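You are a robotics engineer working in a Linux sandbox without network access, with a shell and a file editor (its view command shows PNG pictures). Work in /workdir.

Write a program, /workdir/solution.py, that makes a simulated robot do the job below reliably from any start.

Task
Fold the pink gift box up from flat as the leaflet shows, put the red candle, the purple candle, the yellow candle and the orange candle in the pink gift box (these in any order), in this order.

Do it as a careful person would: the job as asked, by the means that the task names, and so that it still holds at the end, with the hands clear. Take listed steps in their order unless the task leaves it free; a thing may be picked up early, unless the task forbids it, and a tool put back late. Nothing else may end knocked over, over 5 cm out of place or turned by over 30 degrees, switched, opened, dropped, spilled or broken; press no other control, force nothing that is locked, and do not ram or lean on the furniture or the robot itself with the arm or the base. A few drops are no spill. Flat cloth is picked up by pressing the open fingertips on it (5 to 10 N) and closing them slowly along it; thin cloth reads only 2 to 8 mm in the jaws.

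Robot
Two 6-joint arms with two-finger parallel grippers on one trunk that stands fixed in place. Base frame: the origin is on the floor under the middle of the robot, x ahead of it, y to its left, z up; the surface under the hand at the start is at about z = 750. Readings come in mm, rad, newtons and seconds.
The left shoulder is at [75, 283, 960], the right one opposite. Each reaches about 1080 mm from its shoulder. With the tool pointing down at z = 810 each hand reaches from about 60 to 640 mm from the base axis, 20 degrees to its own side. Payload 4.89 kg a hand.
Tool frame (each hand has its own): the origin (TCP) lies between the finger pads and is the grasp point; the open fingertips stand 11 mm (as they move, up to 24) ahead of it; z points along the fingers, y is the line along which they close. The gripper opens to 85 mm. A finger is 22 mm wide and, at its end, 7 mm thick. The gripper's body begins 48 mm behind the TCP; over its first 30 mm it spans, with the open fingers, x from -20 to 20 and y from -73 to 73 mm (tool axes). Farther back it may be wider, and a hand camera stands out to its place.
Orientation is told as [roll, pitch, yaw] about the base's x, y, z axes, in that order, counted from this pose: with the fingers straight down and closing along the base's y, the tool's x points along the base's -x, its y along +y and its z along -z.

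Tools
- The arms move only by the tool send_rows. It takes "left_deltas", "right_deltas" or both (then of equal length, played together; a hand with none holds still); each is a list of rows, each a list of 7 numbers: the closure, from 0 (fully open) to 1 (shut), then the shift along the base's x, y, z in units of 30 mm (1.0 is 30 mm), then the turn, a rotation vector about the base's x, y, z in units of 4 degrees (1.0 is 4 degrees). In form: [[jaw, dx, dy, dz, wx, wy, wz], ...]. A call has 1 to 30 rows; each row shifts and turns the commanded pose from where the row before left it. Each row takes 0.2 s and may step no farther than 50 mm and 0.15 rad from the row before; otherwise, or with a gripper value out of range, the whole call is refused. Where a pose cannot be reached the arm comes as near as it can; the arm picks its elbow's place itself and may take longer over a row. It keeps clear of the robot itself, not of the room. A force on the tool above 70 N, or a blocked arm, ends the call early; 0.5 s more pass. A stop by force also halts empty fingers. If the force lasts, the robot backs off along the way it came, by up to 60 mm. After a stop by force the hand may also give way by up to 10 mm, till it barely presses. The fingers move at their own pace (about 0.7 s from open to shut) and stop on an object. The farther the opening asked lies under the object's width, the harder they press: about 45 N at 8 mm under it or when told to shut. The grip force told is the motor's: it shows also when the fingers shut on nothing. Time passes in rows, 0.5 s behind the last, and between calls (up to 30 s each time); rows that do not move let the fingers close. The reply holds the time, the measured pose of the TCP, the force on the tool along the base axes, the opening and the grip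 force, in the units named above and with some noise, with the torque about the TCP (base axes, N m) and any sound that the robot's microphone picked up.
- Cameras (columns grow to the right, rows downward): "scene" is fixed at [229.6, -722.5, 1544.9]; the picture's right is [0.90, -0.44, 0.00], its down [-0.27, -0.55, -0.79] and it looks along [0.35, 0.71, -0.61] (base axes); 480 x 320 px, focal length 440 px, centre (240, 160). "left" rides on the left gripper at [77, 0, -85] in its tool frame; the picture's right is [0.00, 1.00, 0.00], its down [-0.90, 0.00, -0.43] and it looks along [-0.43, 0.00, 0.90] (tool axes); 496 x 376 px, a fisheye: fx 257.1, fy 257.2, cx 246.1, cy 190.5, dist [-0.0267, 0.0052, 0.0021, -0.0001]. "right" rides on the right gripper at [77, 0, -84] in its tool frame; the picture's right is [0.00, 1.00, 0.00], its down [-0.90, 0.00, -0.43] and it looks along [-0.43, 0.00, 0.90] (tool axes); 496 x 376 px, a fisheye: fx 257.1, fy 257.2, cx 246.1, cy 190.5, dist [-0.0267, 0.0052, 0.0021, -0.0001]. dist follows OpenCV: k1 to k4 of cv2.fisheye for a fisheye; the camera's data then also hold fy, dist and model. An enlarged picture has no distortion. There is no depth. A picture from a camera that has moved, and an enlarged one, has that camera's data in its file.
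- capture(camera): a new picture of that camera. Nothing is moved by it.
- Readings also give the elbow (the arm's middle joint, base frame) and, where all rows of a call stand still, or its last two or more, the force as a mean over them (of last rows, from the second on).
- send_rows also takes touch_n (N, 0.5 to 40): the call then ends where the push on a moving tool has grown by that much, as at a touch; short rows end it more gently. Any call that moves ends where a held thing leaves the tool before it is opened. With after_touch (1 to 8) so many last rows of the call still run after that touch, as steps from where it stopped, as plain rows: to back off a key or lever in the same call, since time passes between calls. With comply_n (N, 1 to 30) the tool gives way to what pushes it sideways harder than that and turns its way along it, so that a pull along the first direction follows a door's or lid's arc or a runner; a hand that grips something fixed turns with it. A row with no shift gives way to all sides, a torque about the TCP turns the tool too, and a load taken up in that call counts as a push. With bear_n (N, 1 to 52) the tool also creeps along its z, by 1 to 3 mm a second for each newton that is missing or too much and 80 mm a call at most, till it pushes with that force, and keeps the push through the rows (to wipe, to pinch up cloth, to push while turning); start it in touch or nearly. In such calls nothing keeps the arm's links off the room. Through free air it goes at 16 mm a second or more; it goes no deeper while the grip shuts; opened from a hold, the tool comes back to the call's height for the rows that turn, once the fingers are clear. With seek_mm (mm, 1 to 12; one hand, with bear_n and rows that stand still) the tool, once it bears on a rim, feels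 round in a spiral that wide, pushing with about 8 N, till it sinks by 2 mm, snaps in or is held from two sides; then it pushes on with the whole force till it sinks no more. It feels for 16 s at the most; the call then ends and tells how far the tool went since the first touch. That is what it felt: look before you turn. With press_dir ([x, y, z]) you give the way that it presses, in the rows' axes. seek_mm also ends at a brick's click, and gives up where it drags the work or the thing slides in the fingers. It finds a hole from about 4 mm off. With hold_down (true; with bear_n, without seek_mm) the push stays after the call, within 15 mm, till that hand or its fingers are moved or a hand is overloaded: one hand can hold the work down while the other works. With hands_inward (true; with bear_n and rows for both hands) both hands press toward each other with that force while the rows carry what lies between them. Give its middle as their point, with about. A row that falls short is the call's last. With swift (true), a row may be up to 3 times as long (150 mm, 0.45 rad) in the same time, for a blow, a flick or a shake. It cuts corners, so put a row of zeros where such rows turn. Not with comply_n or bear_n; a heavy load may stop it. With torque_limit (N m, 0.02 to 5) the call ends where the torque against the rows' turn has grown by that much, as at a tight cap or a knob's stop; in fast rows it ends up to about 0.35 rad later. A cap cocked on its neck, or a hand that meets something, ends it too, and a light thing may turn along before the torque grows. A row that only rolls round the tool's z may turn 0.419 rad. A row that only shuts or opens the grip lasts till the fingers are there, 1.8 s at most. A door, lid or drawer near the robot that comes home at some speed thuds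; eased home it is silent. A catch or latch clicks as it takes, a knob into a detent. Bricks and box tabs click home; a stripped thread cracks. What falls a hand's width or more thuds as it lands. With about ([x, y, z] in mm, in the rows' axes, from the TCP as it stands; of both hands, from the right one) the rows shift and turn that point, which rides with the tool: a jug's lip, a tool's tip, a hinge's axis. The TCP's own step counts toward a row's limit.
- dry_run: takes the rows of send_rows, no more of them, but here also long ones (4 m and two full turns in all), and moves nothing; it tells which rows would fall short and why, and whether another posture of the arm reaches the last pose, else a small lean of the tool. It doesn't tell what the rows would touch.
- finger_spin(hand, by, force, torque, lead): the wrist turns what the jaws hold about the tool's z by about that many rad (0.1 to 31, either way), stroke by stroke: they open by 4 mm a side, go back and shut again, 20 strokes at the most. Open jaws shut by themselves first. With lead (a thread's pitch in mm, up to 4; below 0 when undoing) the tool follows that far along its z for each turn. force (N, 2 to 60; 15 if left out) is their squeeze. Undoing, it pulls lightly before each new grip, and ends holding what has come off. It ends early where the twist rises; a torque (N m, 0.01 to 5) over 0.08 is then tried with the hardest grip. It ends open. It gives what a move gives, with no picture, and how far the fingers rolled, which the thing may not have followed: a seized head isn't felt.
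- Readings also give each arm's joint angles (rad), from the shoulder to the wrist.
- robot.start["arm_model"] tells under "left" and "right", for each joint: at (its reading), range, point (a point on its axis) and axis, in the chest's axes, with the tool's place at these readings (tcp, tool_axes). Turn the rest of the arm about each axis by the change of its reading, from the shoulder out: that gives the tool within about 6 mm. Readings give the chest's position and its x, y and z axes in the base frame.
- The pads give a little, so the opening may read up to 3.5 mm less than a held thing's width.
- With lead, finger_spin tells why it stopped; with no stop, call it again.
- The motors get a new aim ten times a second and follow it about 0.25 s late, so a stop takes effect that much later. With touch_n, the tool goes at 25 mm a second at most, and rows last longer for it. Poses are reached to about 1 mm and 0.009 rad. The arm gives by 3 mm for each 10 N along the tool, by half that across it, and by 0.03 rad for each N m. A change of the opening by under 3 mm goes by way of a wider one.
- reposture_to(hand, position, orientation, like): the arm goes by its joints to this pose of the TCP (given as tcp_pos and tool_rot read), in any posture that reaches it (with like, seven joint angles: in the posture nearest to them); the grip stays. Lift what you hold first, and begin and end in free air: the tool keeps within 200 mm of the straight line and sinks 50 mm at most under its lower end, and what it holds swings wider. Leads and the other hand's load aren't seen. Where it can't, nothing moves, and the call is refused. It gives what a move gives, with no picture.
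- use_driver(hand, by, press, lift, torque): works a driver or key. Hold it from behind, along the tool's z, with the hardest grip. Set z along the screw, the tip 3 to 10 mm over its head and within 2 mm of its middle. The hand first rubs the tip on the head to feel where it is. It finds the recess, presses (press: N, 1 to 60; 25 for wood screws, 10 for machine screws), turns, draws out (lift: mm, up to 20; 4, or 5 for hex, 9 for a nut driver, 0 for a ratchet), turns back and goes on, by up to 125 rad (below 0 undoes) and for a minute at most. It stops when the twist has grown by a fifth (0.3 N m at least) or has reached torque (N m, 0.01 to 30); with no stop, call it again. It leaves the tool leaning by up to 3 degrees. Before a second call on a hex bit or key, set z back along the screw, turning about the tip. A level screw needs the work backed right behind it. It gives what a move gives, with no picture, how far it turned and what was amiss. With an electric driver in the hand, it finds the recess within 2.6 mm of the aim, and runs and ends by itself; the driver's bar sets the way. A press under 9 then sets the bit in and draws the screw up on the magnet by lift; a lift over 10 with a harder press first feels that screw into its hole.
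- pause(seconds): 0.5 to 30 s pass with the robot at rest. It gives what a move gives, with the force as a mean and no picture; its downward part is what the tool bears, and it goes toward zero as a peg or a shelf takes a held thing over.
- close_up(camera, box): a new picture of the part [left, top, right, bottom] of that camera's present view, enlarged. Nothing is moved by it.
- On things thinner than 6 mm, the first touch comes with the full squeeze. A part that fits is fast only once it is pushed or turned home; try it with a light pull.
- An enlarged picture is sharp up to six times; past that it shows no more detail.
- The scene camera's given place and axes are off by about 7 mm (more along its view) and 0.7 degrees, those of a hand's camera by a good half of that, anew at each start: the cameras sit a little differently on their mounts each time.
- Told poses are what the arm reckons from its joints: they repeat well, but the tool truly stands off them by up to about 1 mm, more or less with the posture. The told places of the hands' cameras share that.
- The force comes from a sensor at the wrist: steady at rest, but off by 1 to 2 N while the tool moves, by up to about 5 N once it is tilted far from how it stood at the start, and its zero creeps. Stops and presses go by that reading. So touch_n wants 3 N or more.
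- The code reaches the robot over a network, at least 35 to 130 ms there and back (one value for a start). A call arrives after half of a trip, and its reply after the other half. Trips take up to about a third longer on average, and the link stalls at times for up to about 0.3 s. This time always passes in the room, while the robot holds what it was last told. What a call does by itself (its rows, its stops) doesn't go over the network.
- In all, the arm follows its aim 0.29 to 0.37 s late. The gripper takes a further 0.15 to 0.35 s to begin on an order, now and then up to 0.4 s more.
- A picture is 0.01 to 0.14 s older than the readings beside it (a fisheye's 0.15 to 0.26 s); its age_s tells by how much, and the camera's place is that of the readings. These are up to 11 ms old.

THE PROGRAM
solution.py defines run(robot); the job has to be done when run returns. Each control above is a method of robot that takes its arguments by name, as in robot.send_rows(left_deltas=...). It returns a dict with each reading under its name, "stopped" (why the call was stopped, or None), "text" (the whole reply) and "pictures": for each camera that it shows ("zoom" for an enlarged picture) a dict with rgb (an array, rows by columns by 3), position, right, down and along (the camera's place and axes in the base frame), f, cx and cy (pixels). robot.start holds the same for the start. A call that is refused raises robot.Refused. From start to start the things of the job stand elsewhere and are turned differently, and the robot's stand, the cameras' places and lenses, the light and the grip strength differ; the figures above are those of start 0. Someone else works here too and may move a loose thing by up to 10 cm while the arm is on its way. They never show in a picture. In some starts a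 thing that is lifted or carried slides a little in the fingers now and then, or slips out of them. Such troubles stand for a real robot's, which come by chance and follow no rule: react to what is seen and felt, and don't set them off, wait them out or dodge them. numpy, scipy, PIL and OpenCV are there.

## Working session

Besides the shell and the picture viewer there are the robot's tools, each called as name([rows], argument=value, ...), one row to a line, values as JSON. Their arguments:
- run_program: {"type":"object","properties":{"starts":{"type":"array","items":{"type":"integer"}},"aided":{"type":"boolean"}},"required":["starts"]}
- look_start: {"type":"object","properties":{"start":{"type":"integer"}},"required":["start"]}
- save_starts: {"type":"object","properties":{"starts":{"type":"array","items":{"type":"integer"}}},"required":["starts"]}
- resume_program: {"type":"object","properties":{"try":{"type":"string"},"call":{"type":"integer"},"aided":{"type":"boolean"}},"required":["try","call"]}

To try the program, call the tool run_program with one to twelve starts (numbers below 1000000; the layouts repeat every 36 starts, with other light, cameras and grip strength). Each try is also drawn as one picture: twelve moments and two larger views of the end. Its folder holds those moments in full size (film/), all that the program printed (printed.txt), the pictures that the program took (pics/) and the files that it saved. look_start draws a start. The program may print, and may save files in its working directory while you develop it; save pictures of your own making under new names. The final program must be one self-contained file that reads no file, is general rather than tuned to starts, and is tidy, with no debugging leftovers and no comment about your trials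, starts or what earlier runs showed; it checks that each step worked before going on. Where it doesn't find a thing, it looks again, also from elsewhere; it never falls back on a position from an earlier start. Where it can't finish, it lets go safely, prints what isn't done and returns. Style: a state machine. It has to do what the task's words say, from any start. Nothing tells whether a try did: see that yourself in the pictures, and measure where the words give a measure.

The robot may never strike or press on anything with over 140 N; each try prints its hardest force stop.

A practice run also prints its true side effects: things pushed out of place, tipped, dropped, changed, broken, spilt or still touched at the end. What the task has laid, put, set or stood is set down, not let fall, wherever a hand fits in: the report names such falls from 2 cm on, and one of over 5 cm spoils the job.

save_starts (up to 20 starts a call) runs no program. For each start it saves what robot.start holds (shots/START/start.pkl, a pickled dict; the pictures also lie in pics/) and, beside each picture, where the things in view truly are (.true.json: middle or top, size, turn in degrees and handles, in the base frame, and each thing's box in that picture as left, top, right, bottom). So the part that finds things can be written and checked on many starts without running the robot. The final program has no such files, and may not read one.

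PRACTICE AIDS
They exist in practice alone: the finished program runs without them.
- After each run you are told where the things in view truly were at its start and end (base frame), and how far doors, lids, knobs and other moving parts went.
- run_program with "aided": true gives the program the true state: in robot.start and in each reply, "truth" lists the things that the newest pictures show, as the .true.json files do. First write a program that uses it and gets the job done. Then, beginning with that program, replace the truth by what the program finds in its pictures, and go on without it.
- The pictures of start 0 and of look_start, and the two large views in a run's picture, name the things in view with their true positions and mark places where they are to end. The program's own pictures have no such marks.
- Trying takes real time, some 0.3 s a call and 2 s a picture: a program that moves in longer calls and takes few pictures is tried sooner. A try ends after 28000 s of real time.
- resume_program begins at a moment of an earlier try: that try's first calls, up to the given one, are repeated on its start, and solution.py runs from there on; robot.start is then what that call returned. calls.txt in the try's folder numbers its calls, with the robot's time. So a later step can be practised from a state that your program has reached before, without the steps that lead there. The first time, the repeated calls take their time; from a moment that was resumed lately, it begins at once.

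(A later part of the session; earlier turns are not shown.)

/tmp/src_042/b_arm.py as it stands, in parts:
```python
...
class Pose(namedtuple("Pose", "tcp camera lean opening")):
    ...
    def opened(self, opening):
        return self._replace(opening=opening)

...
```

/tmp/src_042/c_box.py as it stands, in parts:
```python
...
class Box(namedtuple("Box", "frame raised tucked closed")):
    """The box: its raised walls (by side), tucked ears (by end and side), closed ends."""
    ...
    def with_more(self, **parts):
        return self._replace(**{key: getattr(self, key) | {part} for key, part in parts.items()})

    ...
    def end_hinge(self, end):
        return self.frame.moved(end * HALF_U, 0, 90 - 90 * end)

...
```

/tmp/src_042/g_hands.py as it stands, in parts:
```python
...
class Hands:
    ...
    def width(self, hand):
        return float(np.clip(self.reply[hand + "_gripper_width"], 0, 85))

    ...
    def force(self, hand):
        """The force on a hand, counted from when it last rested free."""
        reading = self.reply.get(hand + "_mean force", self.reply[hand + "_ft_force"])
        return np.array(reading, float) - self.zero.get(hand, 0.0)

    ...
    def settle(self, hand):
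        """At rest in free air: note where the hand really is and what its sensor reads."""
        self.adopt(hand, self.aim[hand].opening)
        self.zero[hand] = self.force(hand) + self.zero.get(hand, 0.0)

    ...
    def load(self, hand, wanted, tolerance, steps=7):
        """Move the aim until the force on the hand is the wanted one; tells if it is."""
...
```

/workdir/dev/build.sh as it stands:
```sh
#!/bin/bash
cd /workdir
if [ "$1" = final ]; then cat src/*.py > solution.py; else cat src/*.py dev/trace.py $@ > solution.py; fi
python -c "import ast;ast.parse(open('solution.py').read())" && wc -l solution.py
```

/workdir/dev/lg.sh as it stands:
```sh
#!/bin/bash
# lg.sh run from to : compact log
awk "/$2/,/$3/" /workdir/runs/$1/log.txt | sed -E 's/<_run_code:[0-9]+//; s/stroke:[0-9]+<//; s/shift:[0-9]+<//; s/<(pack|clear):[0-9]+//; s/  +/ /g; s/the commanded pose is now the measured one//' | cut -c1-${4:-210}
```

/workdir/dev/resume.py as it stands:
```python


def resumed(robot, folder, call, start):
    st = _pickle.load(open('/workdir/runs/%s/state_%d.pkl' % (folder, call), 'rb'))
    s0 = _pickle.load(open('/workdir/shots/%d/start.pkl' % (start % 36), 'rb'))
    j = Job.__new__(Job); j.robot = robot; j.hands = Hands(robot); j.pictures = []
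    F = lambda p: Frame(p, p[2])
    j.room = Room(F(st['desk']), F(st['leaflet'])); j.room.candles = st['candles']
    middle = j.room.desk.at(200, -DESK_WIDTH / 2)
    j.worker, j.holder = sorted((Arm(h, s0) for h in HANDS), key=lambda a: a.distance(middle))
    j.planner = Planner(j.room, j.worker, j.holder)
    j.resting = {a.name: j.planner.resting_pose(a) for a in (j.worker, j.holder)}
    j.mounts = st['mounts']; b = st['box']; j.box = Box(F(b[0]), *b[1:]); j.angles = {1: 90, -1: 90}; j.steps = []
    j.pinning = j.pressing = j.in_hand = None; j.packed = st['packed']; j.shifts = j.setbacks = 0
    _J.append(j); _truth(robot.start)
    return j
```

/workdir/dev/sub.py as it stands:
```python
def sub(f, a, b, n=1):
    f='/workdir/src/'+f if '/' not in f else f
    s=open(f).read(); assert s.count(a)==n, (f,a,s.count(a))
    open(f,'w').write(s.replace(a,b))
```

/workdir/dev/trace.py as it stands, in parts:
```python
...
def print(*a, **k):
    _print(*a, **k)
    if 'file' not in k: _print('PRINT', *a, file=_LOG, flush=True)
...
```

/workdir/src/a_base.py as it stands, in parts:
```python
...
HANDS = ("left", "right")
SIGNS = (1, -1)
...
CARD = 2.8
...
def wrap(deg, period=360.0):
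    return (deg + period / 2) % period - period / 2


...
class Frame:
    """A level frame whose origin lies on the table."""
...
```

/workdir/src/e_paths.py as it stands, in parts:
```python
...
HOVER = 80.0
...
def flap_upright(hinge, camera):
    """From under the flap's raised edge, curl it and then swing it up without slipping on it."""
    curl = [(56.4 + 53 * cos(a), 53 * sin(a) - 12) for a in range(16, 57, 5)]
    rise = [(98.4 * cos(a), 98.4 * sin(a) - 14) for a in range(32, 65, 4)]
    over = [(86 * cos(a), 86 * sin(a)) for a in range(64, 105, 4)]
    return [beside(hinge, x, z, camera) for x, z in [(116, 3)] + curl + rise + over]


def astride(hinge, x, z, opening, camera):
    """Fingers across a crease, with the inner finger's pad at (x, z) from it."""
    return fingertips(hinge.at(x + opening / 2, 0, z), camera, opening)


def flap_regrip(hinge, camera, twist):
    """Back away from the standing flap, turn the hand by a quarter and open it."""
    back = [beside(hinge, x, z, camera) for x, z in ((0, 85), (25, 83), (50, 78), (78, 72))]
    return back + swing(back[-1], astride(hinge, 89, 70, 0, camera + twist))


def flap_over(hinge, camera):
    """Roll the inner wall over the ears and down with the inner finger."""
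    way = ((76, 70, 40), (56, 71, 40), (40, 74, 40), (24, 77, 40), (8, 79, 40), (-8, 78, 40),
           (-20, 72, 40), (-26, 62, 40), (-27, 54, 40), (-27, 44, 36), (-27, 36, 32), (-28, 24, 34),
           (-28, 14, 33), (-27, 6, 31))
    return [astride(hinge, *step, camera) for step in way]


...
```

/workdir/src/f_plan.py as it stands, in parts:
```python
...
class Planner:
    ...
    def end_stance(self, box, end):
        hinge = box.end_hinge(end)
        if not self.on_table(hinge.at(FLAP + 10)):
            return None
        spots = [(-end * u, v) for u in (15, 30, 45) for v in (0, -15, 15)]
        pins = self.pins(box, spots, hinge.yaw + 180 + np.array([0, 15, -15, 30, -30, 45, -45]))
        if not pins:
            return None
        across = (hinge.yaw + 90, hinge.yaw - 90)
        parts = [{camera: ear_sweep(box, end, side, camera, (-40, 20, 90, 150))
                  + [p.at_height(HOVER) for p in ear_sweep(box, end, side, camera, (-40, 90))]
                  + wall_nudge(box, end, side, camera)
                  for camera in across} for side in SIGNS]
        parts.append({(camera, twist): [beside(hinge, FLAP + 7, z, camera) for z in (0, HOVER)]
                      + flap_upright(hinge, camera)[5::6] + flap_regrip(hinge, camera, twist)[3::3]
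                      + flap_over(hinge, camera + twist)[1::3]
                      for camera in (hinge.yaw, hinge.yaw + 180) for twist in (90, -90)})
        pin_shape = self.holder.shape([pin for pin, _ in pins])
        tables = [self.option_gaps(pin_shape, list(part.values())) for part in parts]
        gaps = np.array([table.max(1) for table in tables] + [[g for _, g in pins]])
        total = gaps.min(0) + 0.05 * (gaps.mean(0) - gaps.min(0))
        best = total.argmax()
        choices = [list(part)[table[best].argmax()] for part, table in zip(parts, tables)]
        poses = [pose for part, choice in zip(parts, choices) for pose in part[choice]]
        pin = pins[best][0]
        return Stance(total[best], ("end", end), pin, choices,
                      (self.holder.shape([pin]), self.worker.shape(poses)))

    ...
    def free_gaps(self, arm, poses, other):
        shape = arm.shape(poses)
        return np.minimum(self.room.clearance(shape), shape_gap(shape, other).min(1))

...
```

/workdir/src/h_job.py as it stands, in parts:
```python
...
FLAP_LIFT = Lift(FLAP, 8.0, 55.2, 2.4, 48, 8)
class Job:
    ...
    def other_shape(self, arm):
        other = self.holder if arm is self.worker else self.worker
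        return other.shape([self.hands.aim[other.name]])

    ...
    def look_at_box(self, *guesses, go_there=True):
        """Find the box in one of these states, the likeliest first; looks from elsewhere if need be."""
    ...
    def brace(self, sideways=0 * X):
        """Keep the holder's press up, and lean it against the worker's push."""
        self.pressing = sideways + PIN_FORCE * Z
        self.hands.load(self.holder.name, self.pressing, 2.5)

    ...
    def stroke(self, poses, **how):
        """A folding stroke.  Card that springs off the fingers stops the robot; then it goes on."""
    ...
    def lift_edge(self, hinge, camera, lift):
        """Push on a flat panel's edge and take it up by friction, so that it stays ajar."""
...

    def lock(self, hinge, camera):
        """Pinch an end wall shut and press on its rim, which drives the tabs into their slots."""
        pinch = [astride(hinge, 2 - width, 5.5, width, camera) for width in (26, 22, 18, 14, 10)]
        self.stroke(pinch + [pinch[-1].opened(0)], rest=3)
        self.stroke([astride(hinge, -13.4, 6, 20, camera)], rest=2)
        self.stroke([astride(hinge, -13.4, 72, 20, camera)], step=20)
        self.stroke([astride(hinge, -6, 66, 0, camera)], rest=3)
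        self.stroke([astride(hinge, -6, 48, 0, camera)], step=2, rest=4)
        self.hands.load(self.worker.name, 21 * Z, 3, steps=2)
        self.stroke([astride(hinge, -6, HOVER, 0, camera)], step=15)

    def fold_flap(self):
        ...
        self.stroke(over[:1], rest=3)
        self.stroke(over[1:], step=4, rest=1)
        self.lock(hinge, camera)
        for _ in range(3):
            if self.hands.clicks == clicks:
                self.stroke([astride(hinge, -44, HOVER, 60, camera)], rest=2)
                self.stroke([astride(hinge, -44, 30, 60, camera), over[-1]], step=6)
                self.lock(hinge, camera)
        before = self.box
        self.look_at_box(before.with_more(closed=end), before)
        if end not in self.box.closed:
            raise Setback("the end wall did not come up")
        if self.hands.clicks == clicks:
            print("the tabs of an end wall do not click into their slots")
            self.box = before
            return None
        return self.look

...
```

```bash
cd /workdir && grep -h "lock:.*fold_flap" runs/04[56]*/log.txt runs/054*/log.txt | grep -o " w[0-9.]* " | sort | uniq -c | sort -k2 -V | awk '{printf "%s×%s ",$1,$2}'; echo
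python - <<'E'
exec(open('/workdir/dev/sub.py').read())
sub('e_paths.py','''    """Roll the inner wall over the ears and down with the inner finger."""
    way = ((76, 70, 40), (56, 71, 40), (40, 74, 40), (24, 77, 40), (8, 79, 40), (-8, 78, 40),
           (-20, 72, 40), (-26, 62, 40), (-27, 54, 40), (-27, 44, 36), (-27, 36, 32), (-28, 24, 34),
           (-28, 14, 33), (-27, 6, 31))
''','''    """Roll the inner wall over the ears and down; the fingertip slides on it only once it is steep."""
    way = ((76, 70, 46), (56, 72, 46), (40, 77, 46), (24, 82, 46), (8, 86, 46), (-8, 87, 46),
           (-18, 85, 46), (-27, 77, 46), (-33, 66, 46), (-36, 56, 46), (-36, 46, 42), (-34, 39, 38.5),
           (-31, 33, 35), (-27, 27, 31.5), (-27, 18, 31.5), (-27.5, 6, 31.5))
''')
sub('f_plan.py','flap_over(hinge, camera + twist)[1::3]','flap_over(hinge, camera + twist)[1::3][:-1]\n                      + flap_over(hinge, camera + twist)[-1:]')
sub('f_plan.py','flap_over(hinge, camera + twist)[1::3][:-1]\n                      + flap_over(hinge, camera + twist)[-1:]','flap_over(hinge, camera + twist)[::-5]')
s=open('/workdir/src/h_job.py').read()
a=s.index('    def lock(self'); b=s.index('        before = self.box\n        self.look_at_box(before.with_more(closed=end), before)')
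s=s[:a]+'''    def raise_flap(self, hinge, camera, twist):
        """Stand a flap up and hold it there, then turn the hand across it."""
        self.lift_edge(hinge, camera, FLAP_LIFT)
        upright = flap_upright(hinge, camera)
        self.stroke(upright[:1], step=15, rest=1)
        self.hands.settle(self.worker.name)
        self.stroke(upright[1:], rest=10)
        self.stroke(flap_regrip(hinge, camera, twist), step=10)

    def roll_flap(self, hinge, camera):
        """Bring the inner wall down.  A fingertip that sticks on it curls up, and is lifted free."""
        over = flap_over(hinge, camera)
        self.stroke(over[:1], rest=3)
        self.hands.settle(self.worker.name)
        self.stroke(over[1:], step=4, rest=1)
        for _ in range(3):
            if self.hands.force(self.worker.name)[2] > 13:
                self.stroke([astride(hinge, -41, 38, 46, camera)], step=6, rest=2)
                self.stroke(over[-4:], step=4, rest=1)

    def lock(self, hinge, camera):
        """Pinch an end wall shut and press on its rim, which drives the tabs into their slots.

        Tells whether both halves of the wall were between the fingers.
        """
        pinch = [astride(hinge, 2 - width, 5.5, width, camera) for width in (26, 22, 18, 14, 10)]
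        self.stroke(pinch + [pinch[-1].opened(0)], rest=3)
        doubled = self.hands.width(self.worker.name) > 2.3 * CARD
        self.stroke([astride(hinge, -13.4, 6, 20, camera)], rest=2)
        self.stroke([astride(hinge, -13.4, 72, 20, camera)], step=20)
        if doubled:
            self.stroke([astride(hinge, -6, 66, 0, camera)], rest=3)
            self.stroke([astride(hinge, -6, 48, 0, camera)], step=2, rest=4)
            self.hands.load(self.worker.name, 21 * Z, 3, steps=2)
        self.stroke([astride(hinge, -6, HOVER, 0, camera)], step=15)
        return doubled

    def fold_flap(self):
        """Raise the end wall, roll its inner half over the ears and lock its tabs."""
        stance = self.steps[0][1].stance
        end, (camera, twist) = stance.part[1], stance.choices[2]
        hinge, across = self.box.end_hinge(end), camera + twist
        clicks, doubled = self.hands.clicks, False
        self.brace()
        for _ in range(4):
            if doubled:
                self.stroke([astride(hinge, -44, HOVER, 60, across)], rest=2)
                self.stroke([astride(hinge, -44, 30, 60, across), flap_over(hinge, across)[-1]], step=6)
            else:
                self.raise_flap(hinge, camera, twist)
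                self.roll_flap(hinge, across)
            doubled = self.lock(hinge, across)
            if self.hands.clicks > clicks:
                break
'''+s[b:]
open('/workdir/src/h_job.py','w').write(s)
E
grep -n "flap_over\|89, 70" src/*.py; ls runs/059_start111/*.pkl | tr '\n' ' '
```

```text
183×w0.0 3×w3.1 1×w5.9 9×w9.1 33×w9.2 15×w9.3 2×w9.6 2×w10.4 1×w18.8 4×w19.5 3×w19.6 5×w19.9 16×w20.0 22×w20.3 45×w20.4 28×w20.5 1×w47.6 2×w85.0 
src/e_paths.py:63:    return back + swing(back[-1], astride(hinge, 89, 70, 0, camera + twist))
src/e_paths.py:66:def flap_over(hinge, camera):
src/f_plan.py:151:                      + flap_over(hinge, camera + twist)[::-5]
src/h_job.py:391:        over = flap_over(hinge, camera)
src/h_job.py:427:                self.stroke([astride(hinge, -44, 30, 60, across), flap_over(hinge, across)[-1]], step=6)
runs/059_start111/state_0.pkl runs/059_start111/state_108.pkl runs/059_start111/state_135.pkl runs/059_start111/state_138.pkl runs/059_start111/state_146.pkl runs/059_start111/state_148.pkl runs/059_start111/state_15.pkl runs/059_start111/state_156.pkl runs/059_start111/state_168.pkl runs/059_start111/state_195.pkl runs/059_start111/state_198.pkl runs/059_start111/state_212.pkl runs/059_start111/state_214.pkl runs/059_start111/state_228.pkl runs/059_start111/state_230.pkl runs/059_start111/state_244.pkl runs/059_start111/state_246.pkl runs/059_start111/state_260.pkl runs/059_start111/state_262.pkl runs/059_start111/state_32.pkl runs/059_start111/state_36.pkl runs/059_start111/state_43.pkl runs/059_start111/state_63.pkl runs/059_start111/state_66.pkl runs/059_start111/state_7.pkl runs/059_start111/state_74.pkl runs/059_start111/state_76.pkl runs/059_start111/state_83.pkl 
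```

```bash
cd /workdir && python - <<'E'
exec(open('/workdir/dev/sub.py').read())
sub('f_plan.py','flap_over(hinge, camera + twist)[::-5]','flap_over(hinge, camera + twist)[::3]')
E
cat > /tmp/x1.py <<'E'


def run(robot):
    from types import SimpleNamespace as NS
    j = resumed(robot, '059_start111', 168, 111); H = j.hands
    j.box = Box(Frame((503.5, 176.5), 110), frozenset(SIGNS), frozenset(product(SIGNS, SIGNS)), frozenset([-1]))
    for h in HANDS: H.aim[h] = H.aim[h].opened(0)
    H.zero[j.holder.name] = 0 * Z; j.pinning = H.aim[j.holder.name]
    hinge = j.box.end_hinge(1)
    def gap(c):
        return j.planner.free_gaps(j.worker, flap_upright(hinge, c) + flap_regrip(hinge, c, wrap(200 - c)), j.other_shape(j.worker)).min()
    cam = max((110, 290), key=gap); print(cam, gap(110), gap(290))
    j.steps = [(j.box, NS(stance=NS(part=('end', 1), choices=[0, 0, (cam, wrap(200 - cam))])))]
    print(j.fold_flap(), H.clicks)
E
dev/build.sh dev/resume.py /tmp/x1.py
```

```text
1893 solution.py
```

resume_program(try="058_start111", call=261, aided=true)

```text
start 111: the program ran to its end; ended at 976 s after 112 calls; force stops 0; side effects: gift box is still touched; picture: runs/068_start111/film.png
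truly, at the start (base frame, mm): pink gift box middle [496.0, 197.0, 751.0], turned -110.0 degrees; red candle middle [525.0, 496.0, 769.0], turned -157.0 degrees; pink gift box inside top [500.0, 195.0, 753.0], turned -110.0 degrees; purple candle middle [725.0, 350.0, 769.0], turned 96.0 degrees; yellow candle middle [408.0, -153.0, 769.0], turned 86.0 degrees; orange candle middle [556.0, -116.0, 769.0], turned -178.0 degrees; pink gift box right back ear middle [541.0, 49.0, 751.0], turned to 0.0 degrees (shut 90.0, open 0.0); pink gift box right inner wall middle [434.0, 23.0, 751.0], turned to 0.0 degrees (shut 90.0, open 0.0); pink gift box right wall top middle [444.0, 51.0, 751.0], turned to 0.0 degrees (shut 90.0, open 0.0); green t-shirt middle [559.0, -324.0, 781.0], its own corners (two of the hem, then the upper outer ends) [[531.0, -358.0, 752.0], [542.0, -300.0, 751.0], [527.0, -238.0, 751.0], [596.0, -372.0, 751.0]], the middle of its top edge [579.0, -260.0, 769.0], 20% lying open; pink gift box right outer wall middle [454.0, 79.0, 751.0], turned to 0.0 degrees (shut 90.0, open 0.0); pink gift box left front ear middle [451.0, 345.0, 751.0], turned to 0.0 degrees (shut 90.0, open 0.0); pink gift box left inner wall middle [558.0, 370.0, 751.0], turned to 0.0 degrees (shut 90.0, open 0.0); pink gift box left wall top middle [548.0, 342.0, 751.0], turned to 0.0 degrees (shut 90.0, open 0.0); pink gift box left outer wall middle [538.0, 314.0, 751.0], turned to 0.0 degrees (shut 90.0, open 0.0); pink gift box back wall middle [584.0, 165.0, 751.0], turned to 0.0 degrees (shut 90.0, open 0.0)
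truly, at the end (base frame, mm): pink gift box middle [504.0, 178.0, 751.0], turned 110.0 degrees; red candle middle [525.0, 496.0, 769.0], turned -157.0 degrees; pink gift box inside top [500.0, 177.0, 753.0], turned 110.0 degrees; purple candle middle [746.0, 51.0, 769.0], turned 66.0 degrees; yellow candle middle [408.0, -153.0, 769.0], turned 86.0 degrees; pink gift box left inner wall middle [535.0, 92.0, 779.0], turned to 90.5 degrees (shut 90.0, open 0.0); pink gift box front wall middle [567.0, 201.0, 778.0], turned to 88.4 degrees (shut 90.0, open 0.0); pink gift box left outer wall middle [538.0, 86.0, 778.0], turned to 89.5 degrees (shut 90.0, open 0.0); pink gift box left wall top middle [537.0, 89.0, 805.0], turned to 88.8 degrees (shut 90.0, open 0.0); pink gift box back wall middle [442.0, 155.0, 778.0], turned to 90.8 degrees (shut 90.0, open 0.0); pink gift box right front ear middle [506.0, 282.0, 778.0], turned to 86.6 degrees (shut 90.0, open 0.0); pink gift box right back ear middle [436.0, 257.0, 776.0], turned to 86.0 degrees (shut 90.0, open 0.0); pink gift box right outer wall middle [461.0, 295.0, 758.0], turned to 14.7 degrees (shut 90.0, open 0.0); pink gift box right inner wall middle [460.0, 298.0, 787.0], turned to 47.0 degrees (shut 90.0, open 0.0); leaflet middle [891.0, 303.0, 883.0], turned -83.0 degrees; cream ribbon reel middle [878.0, -90.0, 760.0], turned -90.0 degrees
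truly, parts that move: pink gift box right back ear turns from 90 (shut) to 0 (open) degrees: 0 at the start, 0 to 119.6 on the way, 86 at the end; pink gift box right inner wall turns from 90 (shut) to 0 (open) degrees: 0 at the start, 0 to 85.8 on the way, 47 at the end; pink gift box right wall top turns from 90 (shut) to 0 (open) degrees: 0 at the start, 0 to 138.7 on the way, 108.6 at the end; pink gift box right outer wall turns from 90 (shut) to 0 (open) degrees: 0 at the start, 0 to 90.4 on the way, 14.7 at the end; pink gift box left front ear turns from 90 (shut) to 0 (open) degrees: 0 at the start, 0 to 0 on the way, 0 at the end; pink gift box left inner wall turns from 90 (shut) to 0 (open) degrees: 0 at the start, 0 to 90.5 on the way, 90.5 at the end; pink gift box left wall top turns from 90 (shut) to 0 (open) degrees: 0 at the start, 0 to 89.4 on the way, 88.8 at the end; pink gift box left outer wall turns from 90 (shut) to 0 (open) degrees: 0 at the start, 0 to 89.5 on the way, 89.5 at the end
110 19.306568449622773 19.306568449622773
the tabs of an end wall do not click into their slots
None 0
```

```bash
cd /workdir; dev/lg.sh 068_start111 "STATE fold_flap" "XXXX" 230 | sed -E 's/ (b|f)w=[0-9]+//g; s/ l[bf]e=-?[0-9]+//g; s/ l(iw|ow|wt)=[0-9]+//g; s/H \[[^]]*\]//; s/<fold_flap:[0-9]+//' | head -48
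```

```text
STATE fold_flap #0 t674
 #1 t677.0 travel:1279<lift_edge:1525<raise_flap:1599 W [227.8 -0.1 104. ] [-0.7 -0.6 0.7] w0.0  rbe=84 rfe=85 riw=14 rwt=52 
 #2 t679.3 lift_edge:1526<raise_flap:1599 W [227.5 -0. 30.8] [-0.4 -0.3 0.7] w0.0  rbe=84 rfe=85 riw=14 row=24 rwt=52 
 #3 t681.5 lift_edge:1528<raise_flap:1599 W [227.8 -0.5 23.9] [0. 0. 3.9] w0.0  rbe=84 rfe=85 riw=14 row=24 rwt=52 
 #4 t682.6 lift_edge:1533<raise_flap:1599 W [227.7 0. 24.2] [-0.3 -0.2 0. ] w0.0  rbe=84 rfe=85 riw=14 row=24 rwt=52 
 #5 t684.9 lift_edge:1534<raise_flap:1599 W [219. -0.6 24.3] [-0.3 0.2 0. ] w0.0  rbe=84 rfe=85 riw=14 row=24 rwt=52 
 #6 t686.6 load:1198<lift_edge:1535 W [216.4 -0.1 24.3] [-0.1 0. -0.3] w0.0  rbe=84 rfe=85 riw=14 row=24 rwt=52 
 #7 t688.3 load:1198<lift_edge:1535 W [214.3 0.3 24.5] [-0.2 0.1 -0. ] w0.0  rbe=84 rfe=85 riw=14 row=24 rwt=52 
 #8 t690.0 load:1198<lift_edge:1535 W [211.5 -0.4 24.5] [ 0.2 -0.1 0. ] w0.0  rbe=84 rfe=85 riw=14 row=24 rwt=52 
 #9 t691.7 load:1198<lift_edge:1535 W [209. -0.5 24.4] [ 0.1 -0.2 -0.2] w0.0  rbe=84 rfe=85 riw=14 row=24 rwt=52 
 #10 t693.4 load:1198<lift_edge:1535 W [206.2 -0.6 24.2] [ 0.1 0.2 -0.2] w0.0  rbe=84 rfe=85 riw=14 row=24 rwt=52 
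 #11 t695.1 load:1198<lift_edge:1535 W [203. -0.6 24.3] [-0.3 -0.1 -0.3] w0.0  rbe=84 rfe=85 riw=14 row=24 rwt=52 
 #12 t696.9 load:1198<lift_edge:1535 W [201.3 -0.1 24. ] [-0.2 0.2 0.6] w0.0  rbe=84 rfe=85 riw=14 row=24 rwt=52 
 #13 t701.6 lift_edge:1541<raise_flap:1599 W [184.3 -0.4 66.5] [-0.4 0. -0.4] w0.0  rbe=84 rfe=85 riw=14 row=24 rwt=52 
 #14 t702.9 lift_edge:1543<raise_flap:1599 W [213.3 -0.2 72.8] [-0.2 -0.3 -0.1] w0.0  rbe=84 rfe=85 riw=14 row=24 rwt=52 
 #15 t704.6 raise_flap:1601 W [225.5 -0. 27.1] [-0. 0. 0.2] w0.0  rbe=84 rfe=85 riw=14 row=24 rwt=52 
 #16 t709.3 raise_flap:1603 W [141.1 -0.5 103.6] [-0.2 0.1 0.3] w0.0  rbe=84 rfe=85 riw=14 row=37 rwt=56 
 #17 t713.8 raise_flap:1603 W [ 88.1 -0.4 107.1] [-0.2 -0. -0.3] w0.0  rbe=84 rfe=85 riw=17 row=37 rwt=60 
 #18 t719.3 raise_flap:1604 W [187.5 -0.1 93.9] [-0.2 -0.3 -0.4] w0.0  rbe=84 rfe=85 riw=12 row=24 rwt=48 
 #19 t720.9 roll_flap:1609 W [197.4 0.5 90.9] [ 0.1 0.1 -0.3] w46.0  rbe=84 rfe=85 riw=12 row=24 rwt=48 
 #20 t727.4 roll_flap:1611 W [102.9 -0.3 107.5] [-0.2 0.1 -0.3] w46.0  rbe=84 rfe=85 riw=17 row=24 rwt=60 
 #21 t733.7 roll_flap:1611 W [86.6 -0.4 30.3] [ 1. -2.2 1.8] w32.0  rbe=119 rfe=116 riw=42 row=16 rwt=139 
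 #22 t741.2 lock:1623 W [95.9 -0.4 30.6] [-0.6 0. 1.7] w0.0  rbe=104 rfe=104 riw=48 row=8 rwt=133 
 #23 t743.1 lock:1625 W [95.4 -1.1 31.3] [ 1.7 -0.2 2.7] w20.0  rbe=111 rfe=108 riw=44 row=4 rwt=137 
 #24 t744.6 lock:1626 W [95.5 -0.5 96.9] [-0.3 -0.3 -0.1] w20.0  rbe=86 rfe=87 riw=22 row=4 rwt=82 
 #25 t746.2 lock:1631 W [ 93.5 -0.8 104.2] [-0. -0.3 -0.3] w0.0  rbe=86 rfe=87 riw=22 row=4 rwt=82 
 #26 t749.5 travel:1279<lift_edge:1525<raise_flap:1599 W [228.3 0. 104.7] [-0.1 -0.4 -0. ] w0.0  rbe=86 rfe=87 riw=22 row=4 rwt=82 
 #27 t751.8 lift_edge:1526<raise_flap:1599 W [228.4 0.2 30.7] [-0. -0.3 0.1] w0.0  rbe=86 rfe=87 riw=22 row=26 rwt=82 
 #28 t753.9 lift_edge:1528<raise_flap:1599 W [227.6 -0.1 24. ] [-1.3 -0.2 2.3] w0.0  rbe=86 rfe=87 riw=22 row=26 rwt=82 
 #29 t755.0 lift_edge:1533<raise_flap:1599 W [227.7 -0.2 24. ] [-1.4 -0.6 2.5] w0.0  rbe=86 rfe=87 riw=22 row=26 rwt=82 
 #30 t757.4 lift_edge:1534<raise_flap:1599 W [219.1 -0.4 24. ] [-0.6 0.6 0.9] w0.0  rbe=86 rfe=87 riw=22 row=26 rwt=82 
 #31 t759.1 load:1198<lift_edge:1535 W [217.1 -0.8 24.5] [-0.1 0.1 -0.1] w0.0  rbe=86 rfe=87 riw=22 row=26 rwt=82 
 #32 t760.8 load:1198<lift_edge:1535 W [214.3 -0.3 24.5] [-0.3 0.2 -0.1] w0.0  rbe=86 rfe=87 riw=22 row=26 rwt=82 
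 #33 t762.5 load:1198<lift_edge:1535 W [212.1 -0.4 24.2] [-0.3 0.1 0.1] w0.0  rbe=86 rfe=87 riw=22 row=26 rwt=82 
 #34 t764.2 load:1198<lift_edge:1535 W [209.5 0.1 24.1] [-0.3 -0.1 0. ] w0.0  rbe=86 rfe=87 riw=22 row=26 rwt=82 
 #35 t765.9 load:1198<lift_edge:1535 W [206.8 -0. 24.8] [-0.1 -0.2 -0. ] w0.0  rbe=86 rfe=87 riw=22 row=26 rwt=82 
 #36 t767.6 load:1198<lift_edge:1535 W [203.8 0.2 24.5] [-0.2 0.2 0. ] w0.0  rbe=86 rfe=87 riw=22 row=26 rwt=82 
 #37 t769.3 load:1198<lift_edge:1535 W [201.7 0.2 23.9] [-0.2 0.1 0.1] w0.0  rbe=86 rfe=87 riw=22 row=26 rwt=82 
 #38 t774.0 lift_edge:1541<raise_flap:1599 W [184.6 0.3 66.8] [-0.3 0.1 -0.2] w0.0  rbe=86 rfe=87 riw=22 row=26 rwt=82 
 #39 t775.4 lift_edge:1543<raise_flap:1599 W [213.4 0.2 73.1] [ 0.1 -0.2 -0.2] w0.0  rbe=86 rfe=87 riw=22 row=26 rwt=82 
 #40 t777.1 raise_flap:1601 W [225.1 -0.1 27.5] [-0.2 -0.3 -0.3] w0.0  rbe=86 rfe=87 riw=22 row=26 rwt=82 
 #41 t781.8 raise_flap:1603 W [141.8 0.2 104. ] [-0.2 0.4 -0.3] w0.0  rbe=86 rfe=87 riw=22 row=26 rwt=82 
 #42 t786.3 raise_flap:1603 W [ 88.7 0.3 107.4] [0.2 0.3 0.1] w0.0  rbe=86 rfe=87 riw=22 row=26 rwt=82 
 #43 t791.8 raise_flap:1604 W [187.6 0.8 93.5] [ 0.2 -0.1 0.3] w0.0  rbe=86 rfe=87 riw=22 row=26 rwt=82 
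 #44 t793.3 roll_flap:1609 W [198.1 -0.3 91.3] [ 0.1 0.1 -0.1] w46.5  rbe=86 rfe=87 riw=22 row=26 rwt=82 
 #45 t799.8 roll_flap:1611 W [103.1 1.3 106.6] [0.3 0.5 0.1] w46.0  rbe=86 rfe=87 riw=22 row=26 rwt=82 
 #46 t806.0 roll_flap:1611 W [86.5 0.3 30.7] [-0.5 -0.1 1.2] w34.8  rbe=104 rfe=103 riw=45 row=4 rwt=136 STOP stopped in row 28 (left hand): the held thing left
 #47 t808.5 load:1198<stroke:1516 W [86.6 0.7 31.1] [0.1 0.1 0.7] w31.5  rbe=104 rfe=103 riw=45 row=4 rwt=136 
```

```bash
cd /workdir && python - <<'E'
s=open('/workdir/src/h_job.py').read()
a=s.index('    def lock(self'); b=s.index('        before = self.box\n        self.look_at_box(before.with_more(closed=end), before)')
s=s[:a]+'''    def lock(self, hinge, camera):
        """Pinch an end wall shut and press on its rim, which drives the tabs into their slots."""
        pinch = [astride(hinge, 2 - width, 5.5, width, camera) for width in (26, 22, 18, 14, 10)]
        self.stroke(pinch + [pinch[-1].opened(0)], rest=3)
        self.stroke([astride(hinge, -13.4, 6, 20, camera)], rest=2)
        self.stroke([astride(hinge, -13.4, 72, 20, camera)], step=20)
        self.stroke([astride(hinge, -6, 66, 0, camera)], rest=3)
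        self.stroke([astride(hinge, -6, 48, 0, camera)], step=2, rest=4)
        self.hands.load(self.worker.name, 21 * Z, 3, steps=2)
        self.stroke([astride(hinge, -6, HOVER, 0, camera)], step=15)

    def fold_flap(self):
        """Raise the end wall, roll its inner half over the ears and lock its tabs."""
        stance = self.steps[0][1].stance
        end, (camera, twist) = stance.part[1], stance.choices[2]
        hinge, clicks = self.box.end_hinge(end), self.hands.clicks
        self.brace()
        self.raise_flap(hinge, camera, twist)
        camera += twist
        self.roll_flap(hinge, camera)
        self.lock(hinge, camera)
        for _ in range(3):
            if self.hands.clicks == clicks:
                self.stroke([astride(hinge, -44, HOVER, 60, camera)], rest=2)
                self.stroke([astride(hinge, -44, 30, 60, camera), flap_over(hinge, camera)[-1]], step=6)
                self.lock(hinge, camera)
'''+s[b:]
open('/workdir/src/h_job.py','w').write(s)
E
sed -n '/def raise_flap/,/states: the candles/p' src/h_job.py; nproc; dev/build.sh final; cat dev/mock.py | tail -15; (seq 0 35 | xargs -P $(nproc) -n 3 env OMP_NUM_THREADS=1 python dev/mock.py > /tmp/mock_all.txt 2>&1; grep -v '^done' /tmp/mock_all.txt | sort -n | cut -c1-150; grep -c '^done' /tmp/mock_all.txt)
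```

```text
    def raise_flap(self, hinge, camera, twist):
        """Stand a flap up and hold it there, then turn the hand across it."""
        self.lift_edge(hinge, camera, FLAP_LIFT)
        upright = flap_upright(hinge, camera)
        self.stroke(upright[:1], step=15, rest=1)
        self.hands.settle(self.worker.name)
        self.stroke(upright[1:], rest=10)
        self.stroke(flap_regrip(hinge, camera, twist), step=10)

    def roll_flap(self, hinge, camera):
        """Bring the inner wall down.  A fingertip that sticks on it curls up, and is lifted free."""
        over = flap_over(hinge, camera)
        self.stroke(over[:1], rest=3)
        self.hands.settle(self.worker.name)
        self.stroke(over[1:], step=4, rest=1)
        for _ in range(3):
            if self.hands.force(self.worker.name)[2] > 13:
                self.stroke([astride(hinge, -41, 38, 46, camera)], step=6, rest=2)
                self.stroke(over[-4:], step=4, rest=1)

    def lock(self, hinge, camera):
        """Pinch an end wall shut and press on its rim, which drives the tabs into their slots."""
        pinch = [astride(hinge, 2 - width, 5.5, width, camera) for width in (26, 22, 18, 14, 10)]
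        self.stroke(pinch + [pinch[-1].opened(0)], rest=3)
        self.stroke([astride(hinge, -13.4, 6, 20, camera)], rest=2)
        self.stroke([astride(hinge, -13.4, 72, 20, camera)], step=20)
        self.stroke([astride(hinge, -6, 66, 0, camera)], rest=3)
        self.stroke([astride(hinge, -6, 48, 0, camera)], step=2, rest=4)
        self.hands.load(self.worker.name, 21 * Z, 3, steps=2)
        self.stroke([astride(hinge, -6, HOVER, 0, camera)], step=15)

    def fold_flap(self):
        """Raise the end wall, roll its inner half over the ears and lock its tabs."""
        stance = self.steps[0][1].stance
        end, (camera, twist) = stance.part[1], stance.choices[2]
        hinge, clicks = self.box.end_hinge(end), self.hands.clicks
        self.brace()
        self.raise_flap(hinge, camera, twist)
        camera += twist
        self.roll_flap(hinge, camera)
        self.lock(hinge, camera)
        for _ in range(3):
            if self.hands.clicks == clicks:
                self.stroke([astride(hinge, -44, HOVER, 60, camera)], rest=2)
                self.stroke([astride(hinge, -44, 30, 60, camera), flap_over(hinge, camera)[-1]], step=6)
                self.lock(hinge, camera)
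        before = self.box
        self.look_at_box(before.with_more(closed=end), before)
        if end not in self.box.closed:
            raise Setback("the end wall did not come up")
        if self.hands.clicks == clicks:
            print("the tabs of an end wall do not click into their slots")
            self.box = before
            return None
        return self.look

    # -------------------------------------------------------------- states: the candles
2
1770 solution.py
def lab(self,*g,**k):
    m=self.robot; m.box=g[0].placed(g[0].frame.moved(*np.random.randn(3)*(2,2,1)) if m.states[-2] in('drag','slide') else m.box.frame if abs(wrap(m.box.frame.yaw-g[0].frame.yaw))<90 else m.box.frame.moved(dyaw=180)); return _lab(self,*g,**k)
Job.look_at_box=lab
def wr(name):
    fn=getattr(Job,name)
    def w(self): self.robot.states.append(name); return fn(self)
    w.__name__=name; setattr(Job,name,w)
for n_ in 'survey look search decide clear slide drag pin fold_wall fold_ears fold_flap pack recover finish'.split(): wr(n_)
if __name__=='__main__':
  for n in map(int,sys.argv[1:]):
    m=Mock(n); t=time.time(); np.random.seed(n)
    try: run(m)
    except Exception: traceback.print_exc()
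    ab=dict(search='S',clear='C',slide='L',drag='D',pin='p',fold_wall='w',fold_ears='e',fold_flap='f',pack='k',recover='R')
    print(n,''.join(ab.get(x,'') for x in m.states),'t%.0f calls %d pics %d real %.0f'%(m.t,m.calls,m.pics,time.time()-t),' '.join('%s %d@%s'%(k,*v) for k,v in m.worst.items() if v[0]<(1 if k=='reach' else 15)),flush=True)
Still running in the background as job /tmp/bash_jobs.1000/257bd3ce6afa (pid 10107).
```

```bash
tail -38 /tmp/bash_jobs.1000/257bd3ce6afa/stdout
```

```text
    print(n,''.join(ab.get(x,'') for x in m.states),'t%.0f calls %d pics %d real %.0f'%(m.t,m.calls,m.pics,time.time()-t),' '.join('%s %d@%s'%(k,*v) for k,v in m.worst.items() if v[0]<(1 if k=='reach' else 15)),flush=True)
0 CCpwpwDpefDpefkkkkk t598 calls 223 pics 43 real 124 candle 14@fold_ears
1 CpwpwpefCDpefkkkkk t571 calls 215 pics 41 real 39 room -12@survey
2 CLpwDpwDpefDpefkkkkk t622 calls 227 pics 43 real 45 
3 pwpwCDpefDpefkkkkk t577 calls 212 pics 40 real 66 
4 LpwDpwpefDpefkkkkk t568 calls 207 pics 38 real 45 room 7@survey
5 CpwpwDpefDpefkkkkk t586 calls 214 pics 40 real 69 room -3@survey
6 CCpwpwDDpefDpefkkkkk t613 calls 231 pics 45 real 121 
7 pwDpwpefDpefkkkkk t541 calls 199 pics 37 real 42 room 9@survey
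8 CLpwDpwpefDpefkkkkk t588 calls 217 pics 41 real 49 reach 0@pin
9 pwpwpefDpefkkkkk t538 calls 192 pics 35 real 40 room 10@fold_ears
10 pwpwpefDpefkkkkk t534 calls 191 pics 35 real 41 room 10@survey
11 pwDpwpefDpefkkkkk t541 calls 199 pics 37 real 42 room 14@pack
12 pwDpwpefDpefkkkkk t541 calls 199 pics 37 real 37 
13 pwpwpefDpefkkkkk t520 calls 191 pics 35 real 37 
14 pwDpwpefCDpefkkkkk t579 calls 213 pics 40 real 46 reach 0@pack
15 pwpwpefDpefkkkkk t542 calls 195 pics 35 real 38 room 8@fold_flap
16 pwpwDpefDpefkkkkk t552 calls 199 pics 37 real 51 room 13@fold_flap
17 CpwDpwpefDpefkkkkk t590 calls 214 pics 40 real 49 
18 CCpwpwCDpefDpefkkkkk t616 calls 237 pics 46 real 110 room -4@survey
19 CpwpwpefDpefkkkkk t563 calls 205 pics 38 real 45 reach 0@fold_ears
20 CLpwDpwpefDpefkkkkk t588 calls 218 pics 41 real 49 
21 pwDpwpefDpefkkkkk t538 calls 200 pics 37 real 46 
22 pwDpwDpefDpefkkkkk t584 calls 212 pics 39 real 53 
23 pwpwpefDpefkkkkk t535 calls 192 pics 35 real 38 
24 pwDpwpefDpefkkkkk t544 calls 200 pics 37 real 47 room 1@survey
25 pwpwpefDpefkkkkk t529 calls 191 pics 35 real 32 
26 pwpwpefDpefkkkkk t533 calls 192 pics 35 real 36 
27 CpwDpwpefDpefkkkkk t579 calls 212 pics 40 real 50 
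28 CpwDpwDpefDpefkkkkk t612 calls 226 pics 42 real 81 room -7@survey
29 CLpwpwpefDpefkkkkk t554 calls 209 pics 39 real 43 
30 pwDpwpefDpefkkkkk t538 calls 199 pics 37 real 50 
31 pwpwDpefDpefkkkkk t558 calls 200 pics 37 real 36 
32 pwDpwpefDpefkkkkk t556 calls 201 pics 37 real 43 
33 CLpwDpwDpefDpefkkkkk t615 calls 226 pics 43 real 46 candle 13@fold_flap
34 CpwpwCDpefDpefkkkkk t595 calls 225 pics 43 real 56 room 10@fold_wall
35 pwpwpefDpefkkkkk t540 calls 191 pics 35 real 39 room 7@survey
36
```

```bash
cd /workdir && dev/build.sh final && cp solution.py dev/final_v2.py
```

```text
1770 solution.py
```

run_program(starts=[112,113,114,115,116,117,118,119,120,121,122,123], aided=false)

```text
start 112: the program ran to its end; ended at 716 s after 283 calls; force stops 0; side effects: none; picture: runs/069_start112/film.png
truly, at the start (base frame, mm): pink gift box middle [729.0, -473.0, 751.0], turned 59.0 degrees; red candle middle [782.0, -187.0, 769.0], turned -127.0 degrees; pink gift box inside top [725.0, -471.0, 753.0], turned 59.0 degrees; purple candle middle [1031.0, -297.0, 769.0], turned -58.0 degrees; yellow candle middle [481.0, -621.0, 769.0], turned -148.0 degrees; orange candle middle [392.0, -534.0, 769.0], turned -19.0 degrees; pink gift box left back ear middle [586.0, -533.0, 751.0], turned to 0.0 degrees (shut 90.0, open 0.0); green t-shirt middle [344.0, -801.0, 781.0], its own corners (two of the hem, then the upper outer ends) [[299.0, -805.0, 752.0], [348.0, -772.0, 751.0], [381.0, -718.0, 751.0], [335.0, -861.0, 751.0]], the middle of its top edge [403.0, -770.0, 769.0], 20% lying open; pink gift box back wall middle [649.0, -425.0, 751.0], turned to 0.0 degrees (shut 90.0, open 0.0); pink gift box left inner wall middle [634.0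, -631.0, 751.0], turned to 0.0 degrees (shut 90.0, open 0.0); pink gift box left wall top middle [649.0, -606.0, 751.0], turned to 0.0 degrees (shut 90.0, open 0.0); pink gift box left outer wall middle [664.0, -580.0, 751.0], turned to 0.0 degrees (shut 90.0, open 0.0)
truly, at the end (base frame, mm): pink gift box middle [658.0, -410.0, 751.0], turned -1.0 degrees; red candle middle [660.0, -380.0, 772.0], turned -66.0 degrees; pink gift box inside top [658.0, -406.0, 753.0], turned -1.0 degrees; purple candle middle [714.0, -414.0, 772.0], turned -88.0 degrees; yellow candle middle [657.0, -442.0, 772.0], turned 167.0 degrees; orange candle middle [603.0, -406.0, 772.0], turned 11.0 degrees; green t-shirt middle [344.0, -801.0, 781.0], its own corners (two of the hem, then the upper outer ends) [[299.0, -805.0, 752.0], [348.0, -772.0, 751.0], [381.0, -718.0, 751.0], [335.0, -861.0, 751.0]], the middle of its top edge [403.0, -770.0, 769.0], 20% lying open; pink gift box left front ear middle [562.0, -447.0, 779.0], turned to 89.5 degrees (shut 90.0, open 0.0); pink gift box left wall top middle [563.0, -408.0, 805.0], turned to 88.1 degrees (shut 90.0, open 0.0); pink gift box left outer wall middle [560.0, -408.0, 778.0], turned to 89.4 degrees (shut 90.0, open 0.0); pink gift box left inner wall middle [567.0, -408.0, 779.0], turned to 91.1 degrees (shut 90.0, open 0.0); pink gift box left back ear middle [564.0, -371.0, 777.0], turned to 89.6 degrees (shut 90.0, open 0.0); pink gift box front wall middle [657.0, -478.0, 778.0], turned to 86.0 degrees (shut 90.0, open 0.0)
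truly, parts that move: pink gift box left back ear turns from 90 (shut) to 0 (open) degrees: 0 at the start, -48.1 to 142.3 on the way, 89.6 at the end; pink gift box back wall turns from 90 (shut) to 0 (open) degrees: 0 at the start, 0 to 151.7 on the way, 89.4 at the end; pink gift box left inner wall turns from 90 (shut) to 0 (open) degrees: 0 at the start, 0 to 108.5 on the way, 91.1 at the end; pink gift box left wall top turns from 90 (shut) to 0 (open) degrees: 0 at the start, 0 to 98.7 on the way, 88.1 at the end; pink gift box left outer wall turns from 90 (shut) to 0 (open) degrees: 0 at the start, 0 to 90.5 on the way, 89.4 at the end; pink gift box right back ear turns from 90 (shut) to 0 (open) degrees: 0 at the start, -48.1 to 146.5 on the way, 89.6 at the end; pink gift box right outer wall turns from 90 (shut) to 0 (open) degrees: 0 at the start, 0 to 90.5 on the way, 89.4 at the end; pink gift box front wall turns from 90 (shut) to 0 (open) degrees: 0 at the start, 0 to 146.7 on the way, 86 at the end
done

start 113: the program ran to its end; ended at 724 s after 278 calls; force stops 0; side effects: none; picture: runs/069_start113/film.png
truly, at the start (base frame, mm): pink gift box middle [645.0, 246.0, 751.0], turned 125.0 degrees; red candle middle [517.0, 518.0, 769.0], turned -78.0 degrees; pink gift box inside top [642.0, 244.0, 753.0], turned 125.0 degrees; purple candle middle [613.0, 446.0, 769.0], turned -43.0 degrees; yellow candle middle [551.0, -102.0, 769.0], turned 93.0 degrees; orange candle middle [624.0, -126.0, 769.0], turned 121.0 degrees; pink gift box right back ear middle [499.0, 295.0, 751.0], turned to 0.0 degrees (shut 90.0, open 0.0); pink gift box right inner wall middle [539.0, 397.0, 751.0], turned to 0.0 degrees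 (shut 90.0, open 0.0); pink gift box right wall top middle [556.0, 373.0, 751.0], turned to 0.0 degrees (shut 90.0, open 0.0); pink gift box right outer wall middle [573.0, 348.0, 751.0], turned to 0.0 degrees (shut 90.0, open 0.0); pink gift box right front ear middle [649.0, 401.0, 751.0], turned to 0.0 degrees (shut 90.0, open 0.0); pink gift box back wall middle [569.0, 192.0, 751.0], turned to 0.0 degrees (shut 90.0, open 0.0); pink gift box left back ear middle [642.0, 91.0, 751.0], turned to 0.0 degrees (shut 90.0, open 0.0); green t-shirt middle [659.0, -324.0, 781.0], its own corners (two of the hem, then the upper outer ends) [[631.0, -358.0, 752.0], [642.0, -300.0, 751.0], [627.0, -238.0, 751.0], [696.0, -372.0, 751.0]], the middle of its top edge [679.0, -260.0, 769.0], 20% lying open; pink gift box left inner wall middle [751.0, 95.0, 751.0], turned to 0.0 degrees (shut 90.0, open 0.0); pink gift box left wall top middle [734.0, 119.0, 751.0], turned to 0.0 degrees (shut 90.0, open 0.0)
truly, at the end (base frame, mm): pink gift box middle [611.0, 202.0, 751.0], turned 45.0 degrees; red candle middle [648.0, 245.0, 772.0], turned -93.0 degrees; pink gift box inside top [608.0, 204.0, 753.0], turned 45.0 degrees; purple candle middle [584.0, 224.0, 772.0], turned -43.0 degrees; yellow candle middle [631.0, 181.0, 772.0], turned 108.0 degrees; orange candle middle [568.0, 164.0, 772.0], turned -164.0 degrees; pink gift box left wall top middle [544.0, 134.0, 805.0], turned to 88.4 degrees (shut 90.0, open 0.0); pink gift box left outer wall middle [541.0, 132.0, 778.0], turned to 89.4 degrees (shut 90.0, open 0.0); pink gift box left inner wall middle [546.0, 137.0, 779.0], turned to 90.9 degrees (shut 90.0, open 0.0); pink gift box back wall middle [563.0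, 249.0, 778.0], turned to 89.2 degrees (shut 90.0, open 0.0); pink gift box front wall middle [659.0, 154.0, 778.0], turned to 86.1 degrees (shut 90.0, open 0.0); pink gift box right wall top middle [678.0, 269.0, 805.0], turned to 86.8 degrees (shut 90.0, open 0.0); pink gift box right inner wall middle [675.0, 267.0, 779.0], turned to 92.4 degrees (shut 90.0, open 0.0); pink gift box right outer wall middle [680.0, 272.0, 778.0], turned to 89.4 degrees (shut 90.0, open 0.0)
truly, parts that move: pink gift box right back ear turns from 90 (shut) to 0 (open) degrees: 0 at the start, -35.4 to 145.5 on the way, 89.6 at the end; pink gift box right inner wall turns from 90 (shut) to 0 (open) degrees: 0 at the start, 0 to 108.3 on the way, 92.4 at the end; pink gift box right wall top turns from 90 (shut) to 0 (open) degrees: 0 at the start, 0 to 99.1 on the way, 86.8 at the end; pink gift box right outer wall turns from 90 (shut) to 0 (open) degrees: 0 at the start, 0 to 90.3 on the way, 89.4 at the end; pink gift box right front ear turns from 90 (shut) to 0 (open) degrees: 0 at the start, -33.8 to 142.7 on the way, 89.5 at the end; pink gift box back wall turns from 90 (shut) to 0 (open) degrees: 0 at the start, 0 to 148.6 on the way, 89.2 at the end; pink gift box left back ear turns from 90 (shut) to 0 (open) degrees: 0 at the start, -35.4 to 142.5 on the way, 89.6 at the end; pink gift box left inner wall turns from 90 (shut) to 0 (open) degrees: 0 at the start, 0 to 108.1 on the way, 90.9 at the end
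done

start 114: the program ran to its end; ended at 818 s after 308 calls; force stops 0; side effects: none; picture: runs/069_start114/film.png
truly, at the start (base frame, mm): pink gift box middle [598.0, 263.0, 751.0], turned -92.0 degrees; red candle middle [516.0, 489.0, 769.0], turned 12.0 degrees; pink gift box inside top [602.0, 263.0, 753.0], turned -92.0 degrees; purple candle middle [749.0, 429.0, 769.0], turned -78.0 degrees; yellow candle middle [533.0, -81.0, 769.0], turned 114.0 degrees; orange candle middle [635.0, -108.0, 769.0], turned 7.0 degrees; pink gift box right inner wall middle [591.0, 79.0, 751.0], turned to 0.0 degrees (shut 90.0, open 0.0); pink gift box right wall top middle [592.0, 109.0, 751.0], turned to 0.0 degrees (shut 90.0, open 0.0); pink gift box left front ear middle [511.0, 391.0, 751.0], turned to 0.0 degrees (shut 90.0, open 0.0); pink gift box right outer wall middle [593.0, 139.0, 751.0], turned to 0.0 degrees (shut 90.0, open 0.0); pink gift box right front ear middle [502.0, 143.0, 751.0], turned to 0.0 degrees (shut 90.0, open 0.0); pink gift box right back ear middle [685.0, 135.0, 751.0], turned to 0.0 degrees (shut 90.0, open 0.0); pink gift box front wall middle [505.0, 267.0, 751.0], turned to 0.0 degrees (shut 90.0, open 0.0); pink gift box left outer wall middle [603.0, 388.0, 751.0], turned to 0.0 degrees (shut 90.0, open 0.0); pink gift box left wall top middle [604.0, 418.0, 751.0], turned to 0.0 degrees (shut 90.0, open 0.0); pink gift box left inner wall middle [606.0, 447.0, 751.0], turned to 0.0 degrees (shut 90.0, open 0.0)
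truly, at the end (base frame, mm): pink gift box middle [564.0, 193.0, 751.0], turned -2.0 degrees; red candle middle [620.0, 191.0, 772.0], turned -60.0 degrees; pink gift box inside top [564.0, 197.0, 753.0], turned -2.0 degrees; purple candle middle [508.0, 194.0, 772.0], turned -4.0 degrees; yellow candle middle [563.0, 159.0, 772.0], turned 87.0 degrees; orange candle middle [564.0, 225.0, 772.0], turned -23.0 degrees; pink gift box left wall top middle [468.0, 196.0, 805.0], turned to 89.4 degrees (shut 90.0, open 0.0); pink gift box left outer wall middle [465.0, 196.0, 778.0], turned to 89.4 degrees (shut 90.0, open 0.0); pink gift box left inner wall middle [472.0, 196.0, 779.0], turned to 89.8 degrees (shut 90.0, open 0.0); pink gift box back wall middle [566.0, 261.0, 778.0], turned to 86.1 degrees (shut 90.0, open 0.0); pink gift box front wall middle [562.0, 126.0, 778.0], turned to 89.2 degrees (shut 90.0, open 0.0); pink gift box right wall top middle [659.0, 190.0, 805.0], turned to 87.4 degrees (shut 90.0, open 0.0); pink gift box right inner wall middle [655.0, 190.0, 779.0], turned to 91.8 degrees (shut 90.0, open 0.0); pink gift box right outer wall middle [662.0, 189.0, 778.0], turned to 89.4 degrees (shut 90.0, open 0.0)
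truly, parts that move: pink gift box right inner wall turns from 90 (shut) to 0 (open) degrees: 0 at the start, 0 to 108.7 on the way, 91.8 at the end; pink gift box right wall top turns from 90 (shut) to 0 (open) degrees: 0 at the start, 0 to 99 on the way, 87.4 at the end; pink gift box left front ear turns from 90 (shut) to 0 (open) degrees: 0 at the start, -45.4 to 141.7 on the way, 89.6 at the end; pink gift box right outer wall turns from 90 (shut) to 0 (open) degrees: 0 at the start, 0 to 90.2 on the way, 89.4 at the end; pink gift box right front ear turns from 90 (shut) to 0 (open) degrees: 0 at the start, -45.4 to 147.5 on the way, 89.6 at the end; pink gift box right back ear turns from 90 (shut) to 0 (open) degrees: 0 at the start, -28 to 140.4 on the way, 89.5 at the end; pink gift box front wall turns from 90 (shut) to 0 (open) degrees: 0 at the start, 0 to 151 on the way, 89.2 at the end; pink gift box left outer wall turns from 90 (shut) to 0 (open) degrees: 0 at the start, 0 to 90.1 on the way, 89.4 at the end
done

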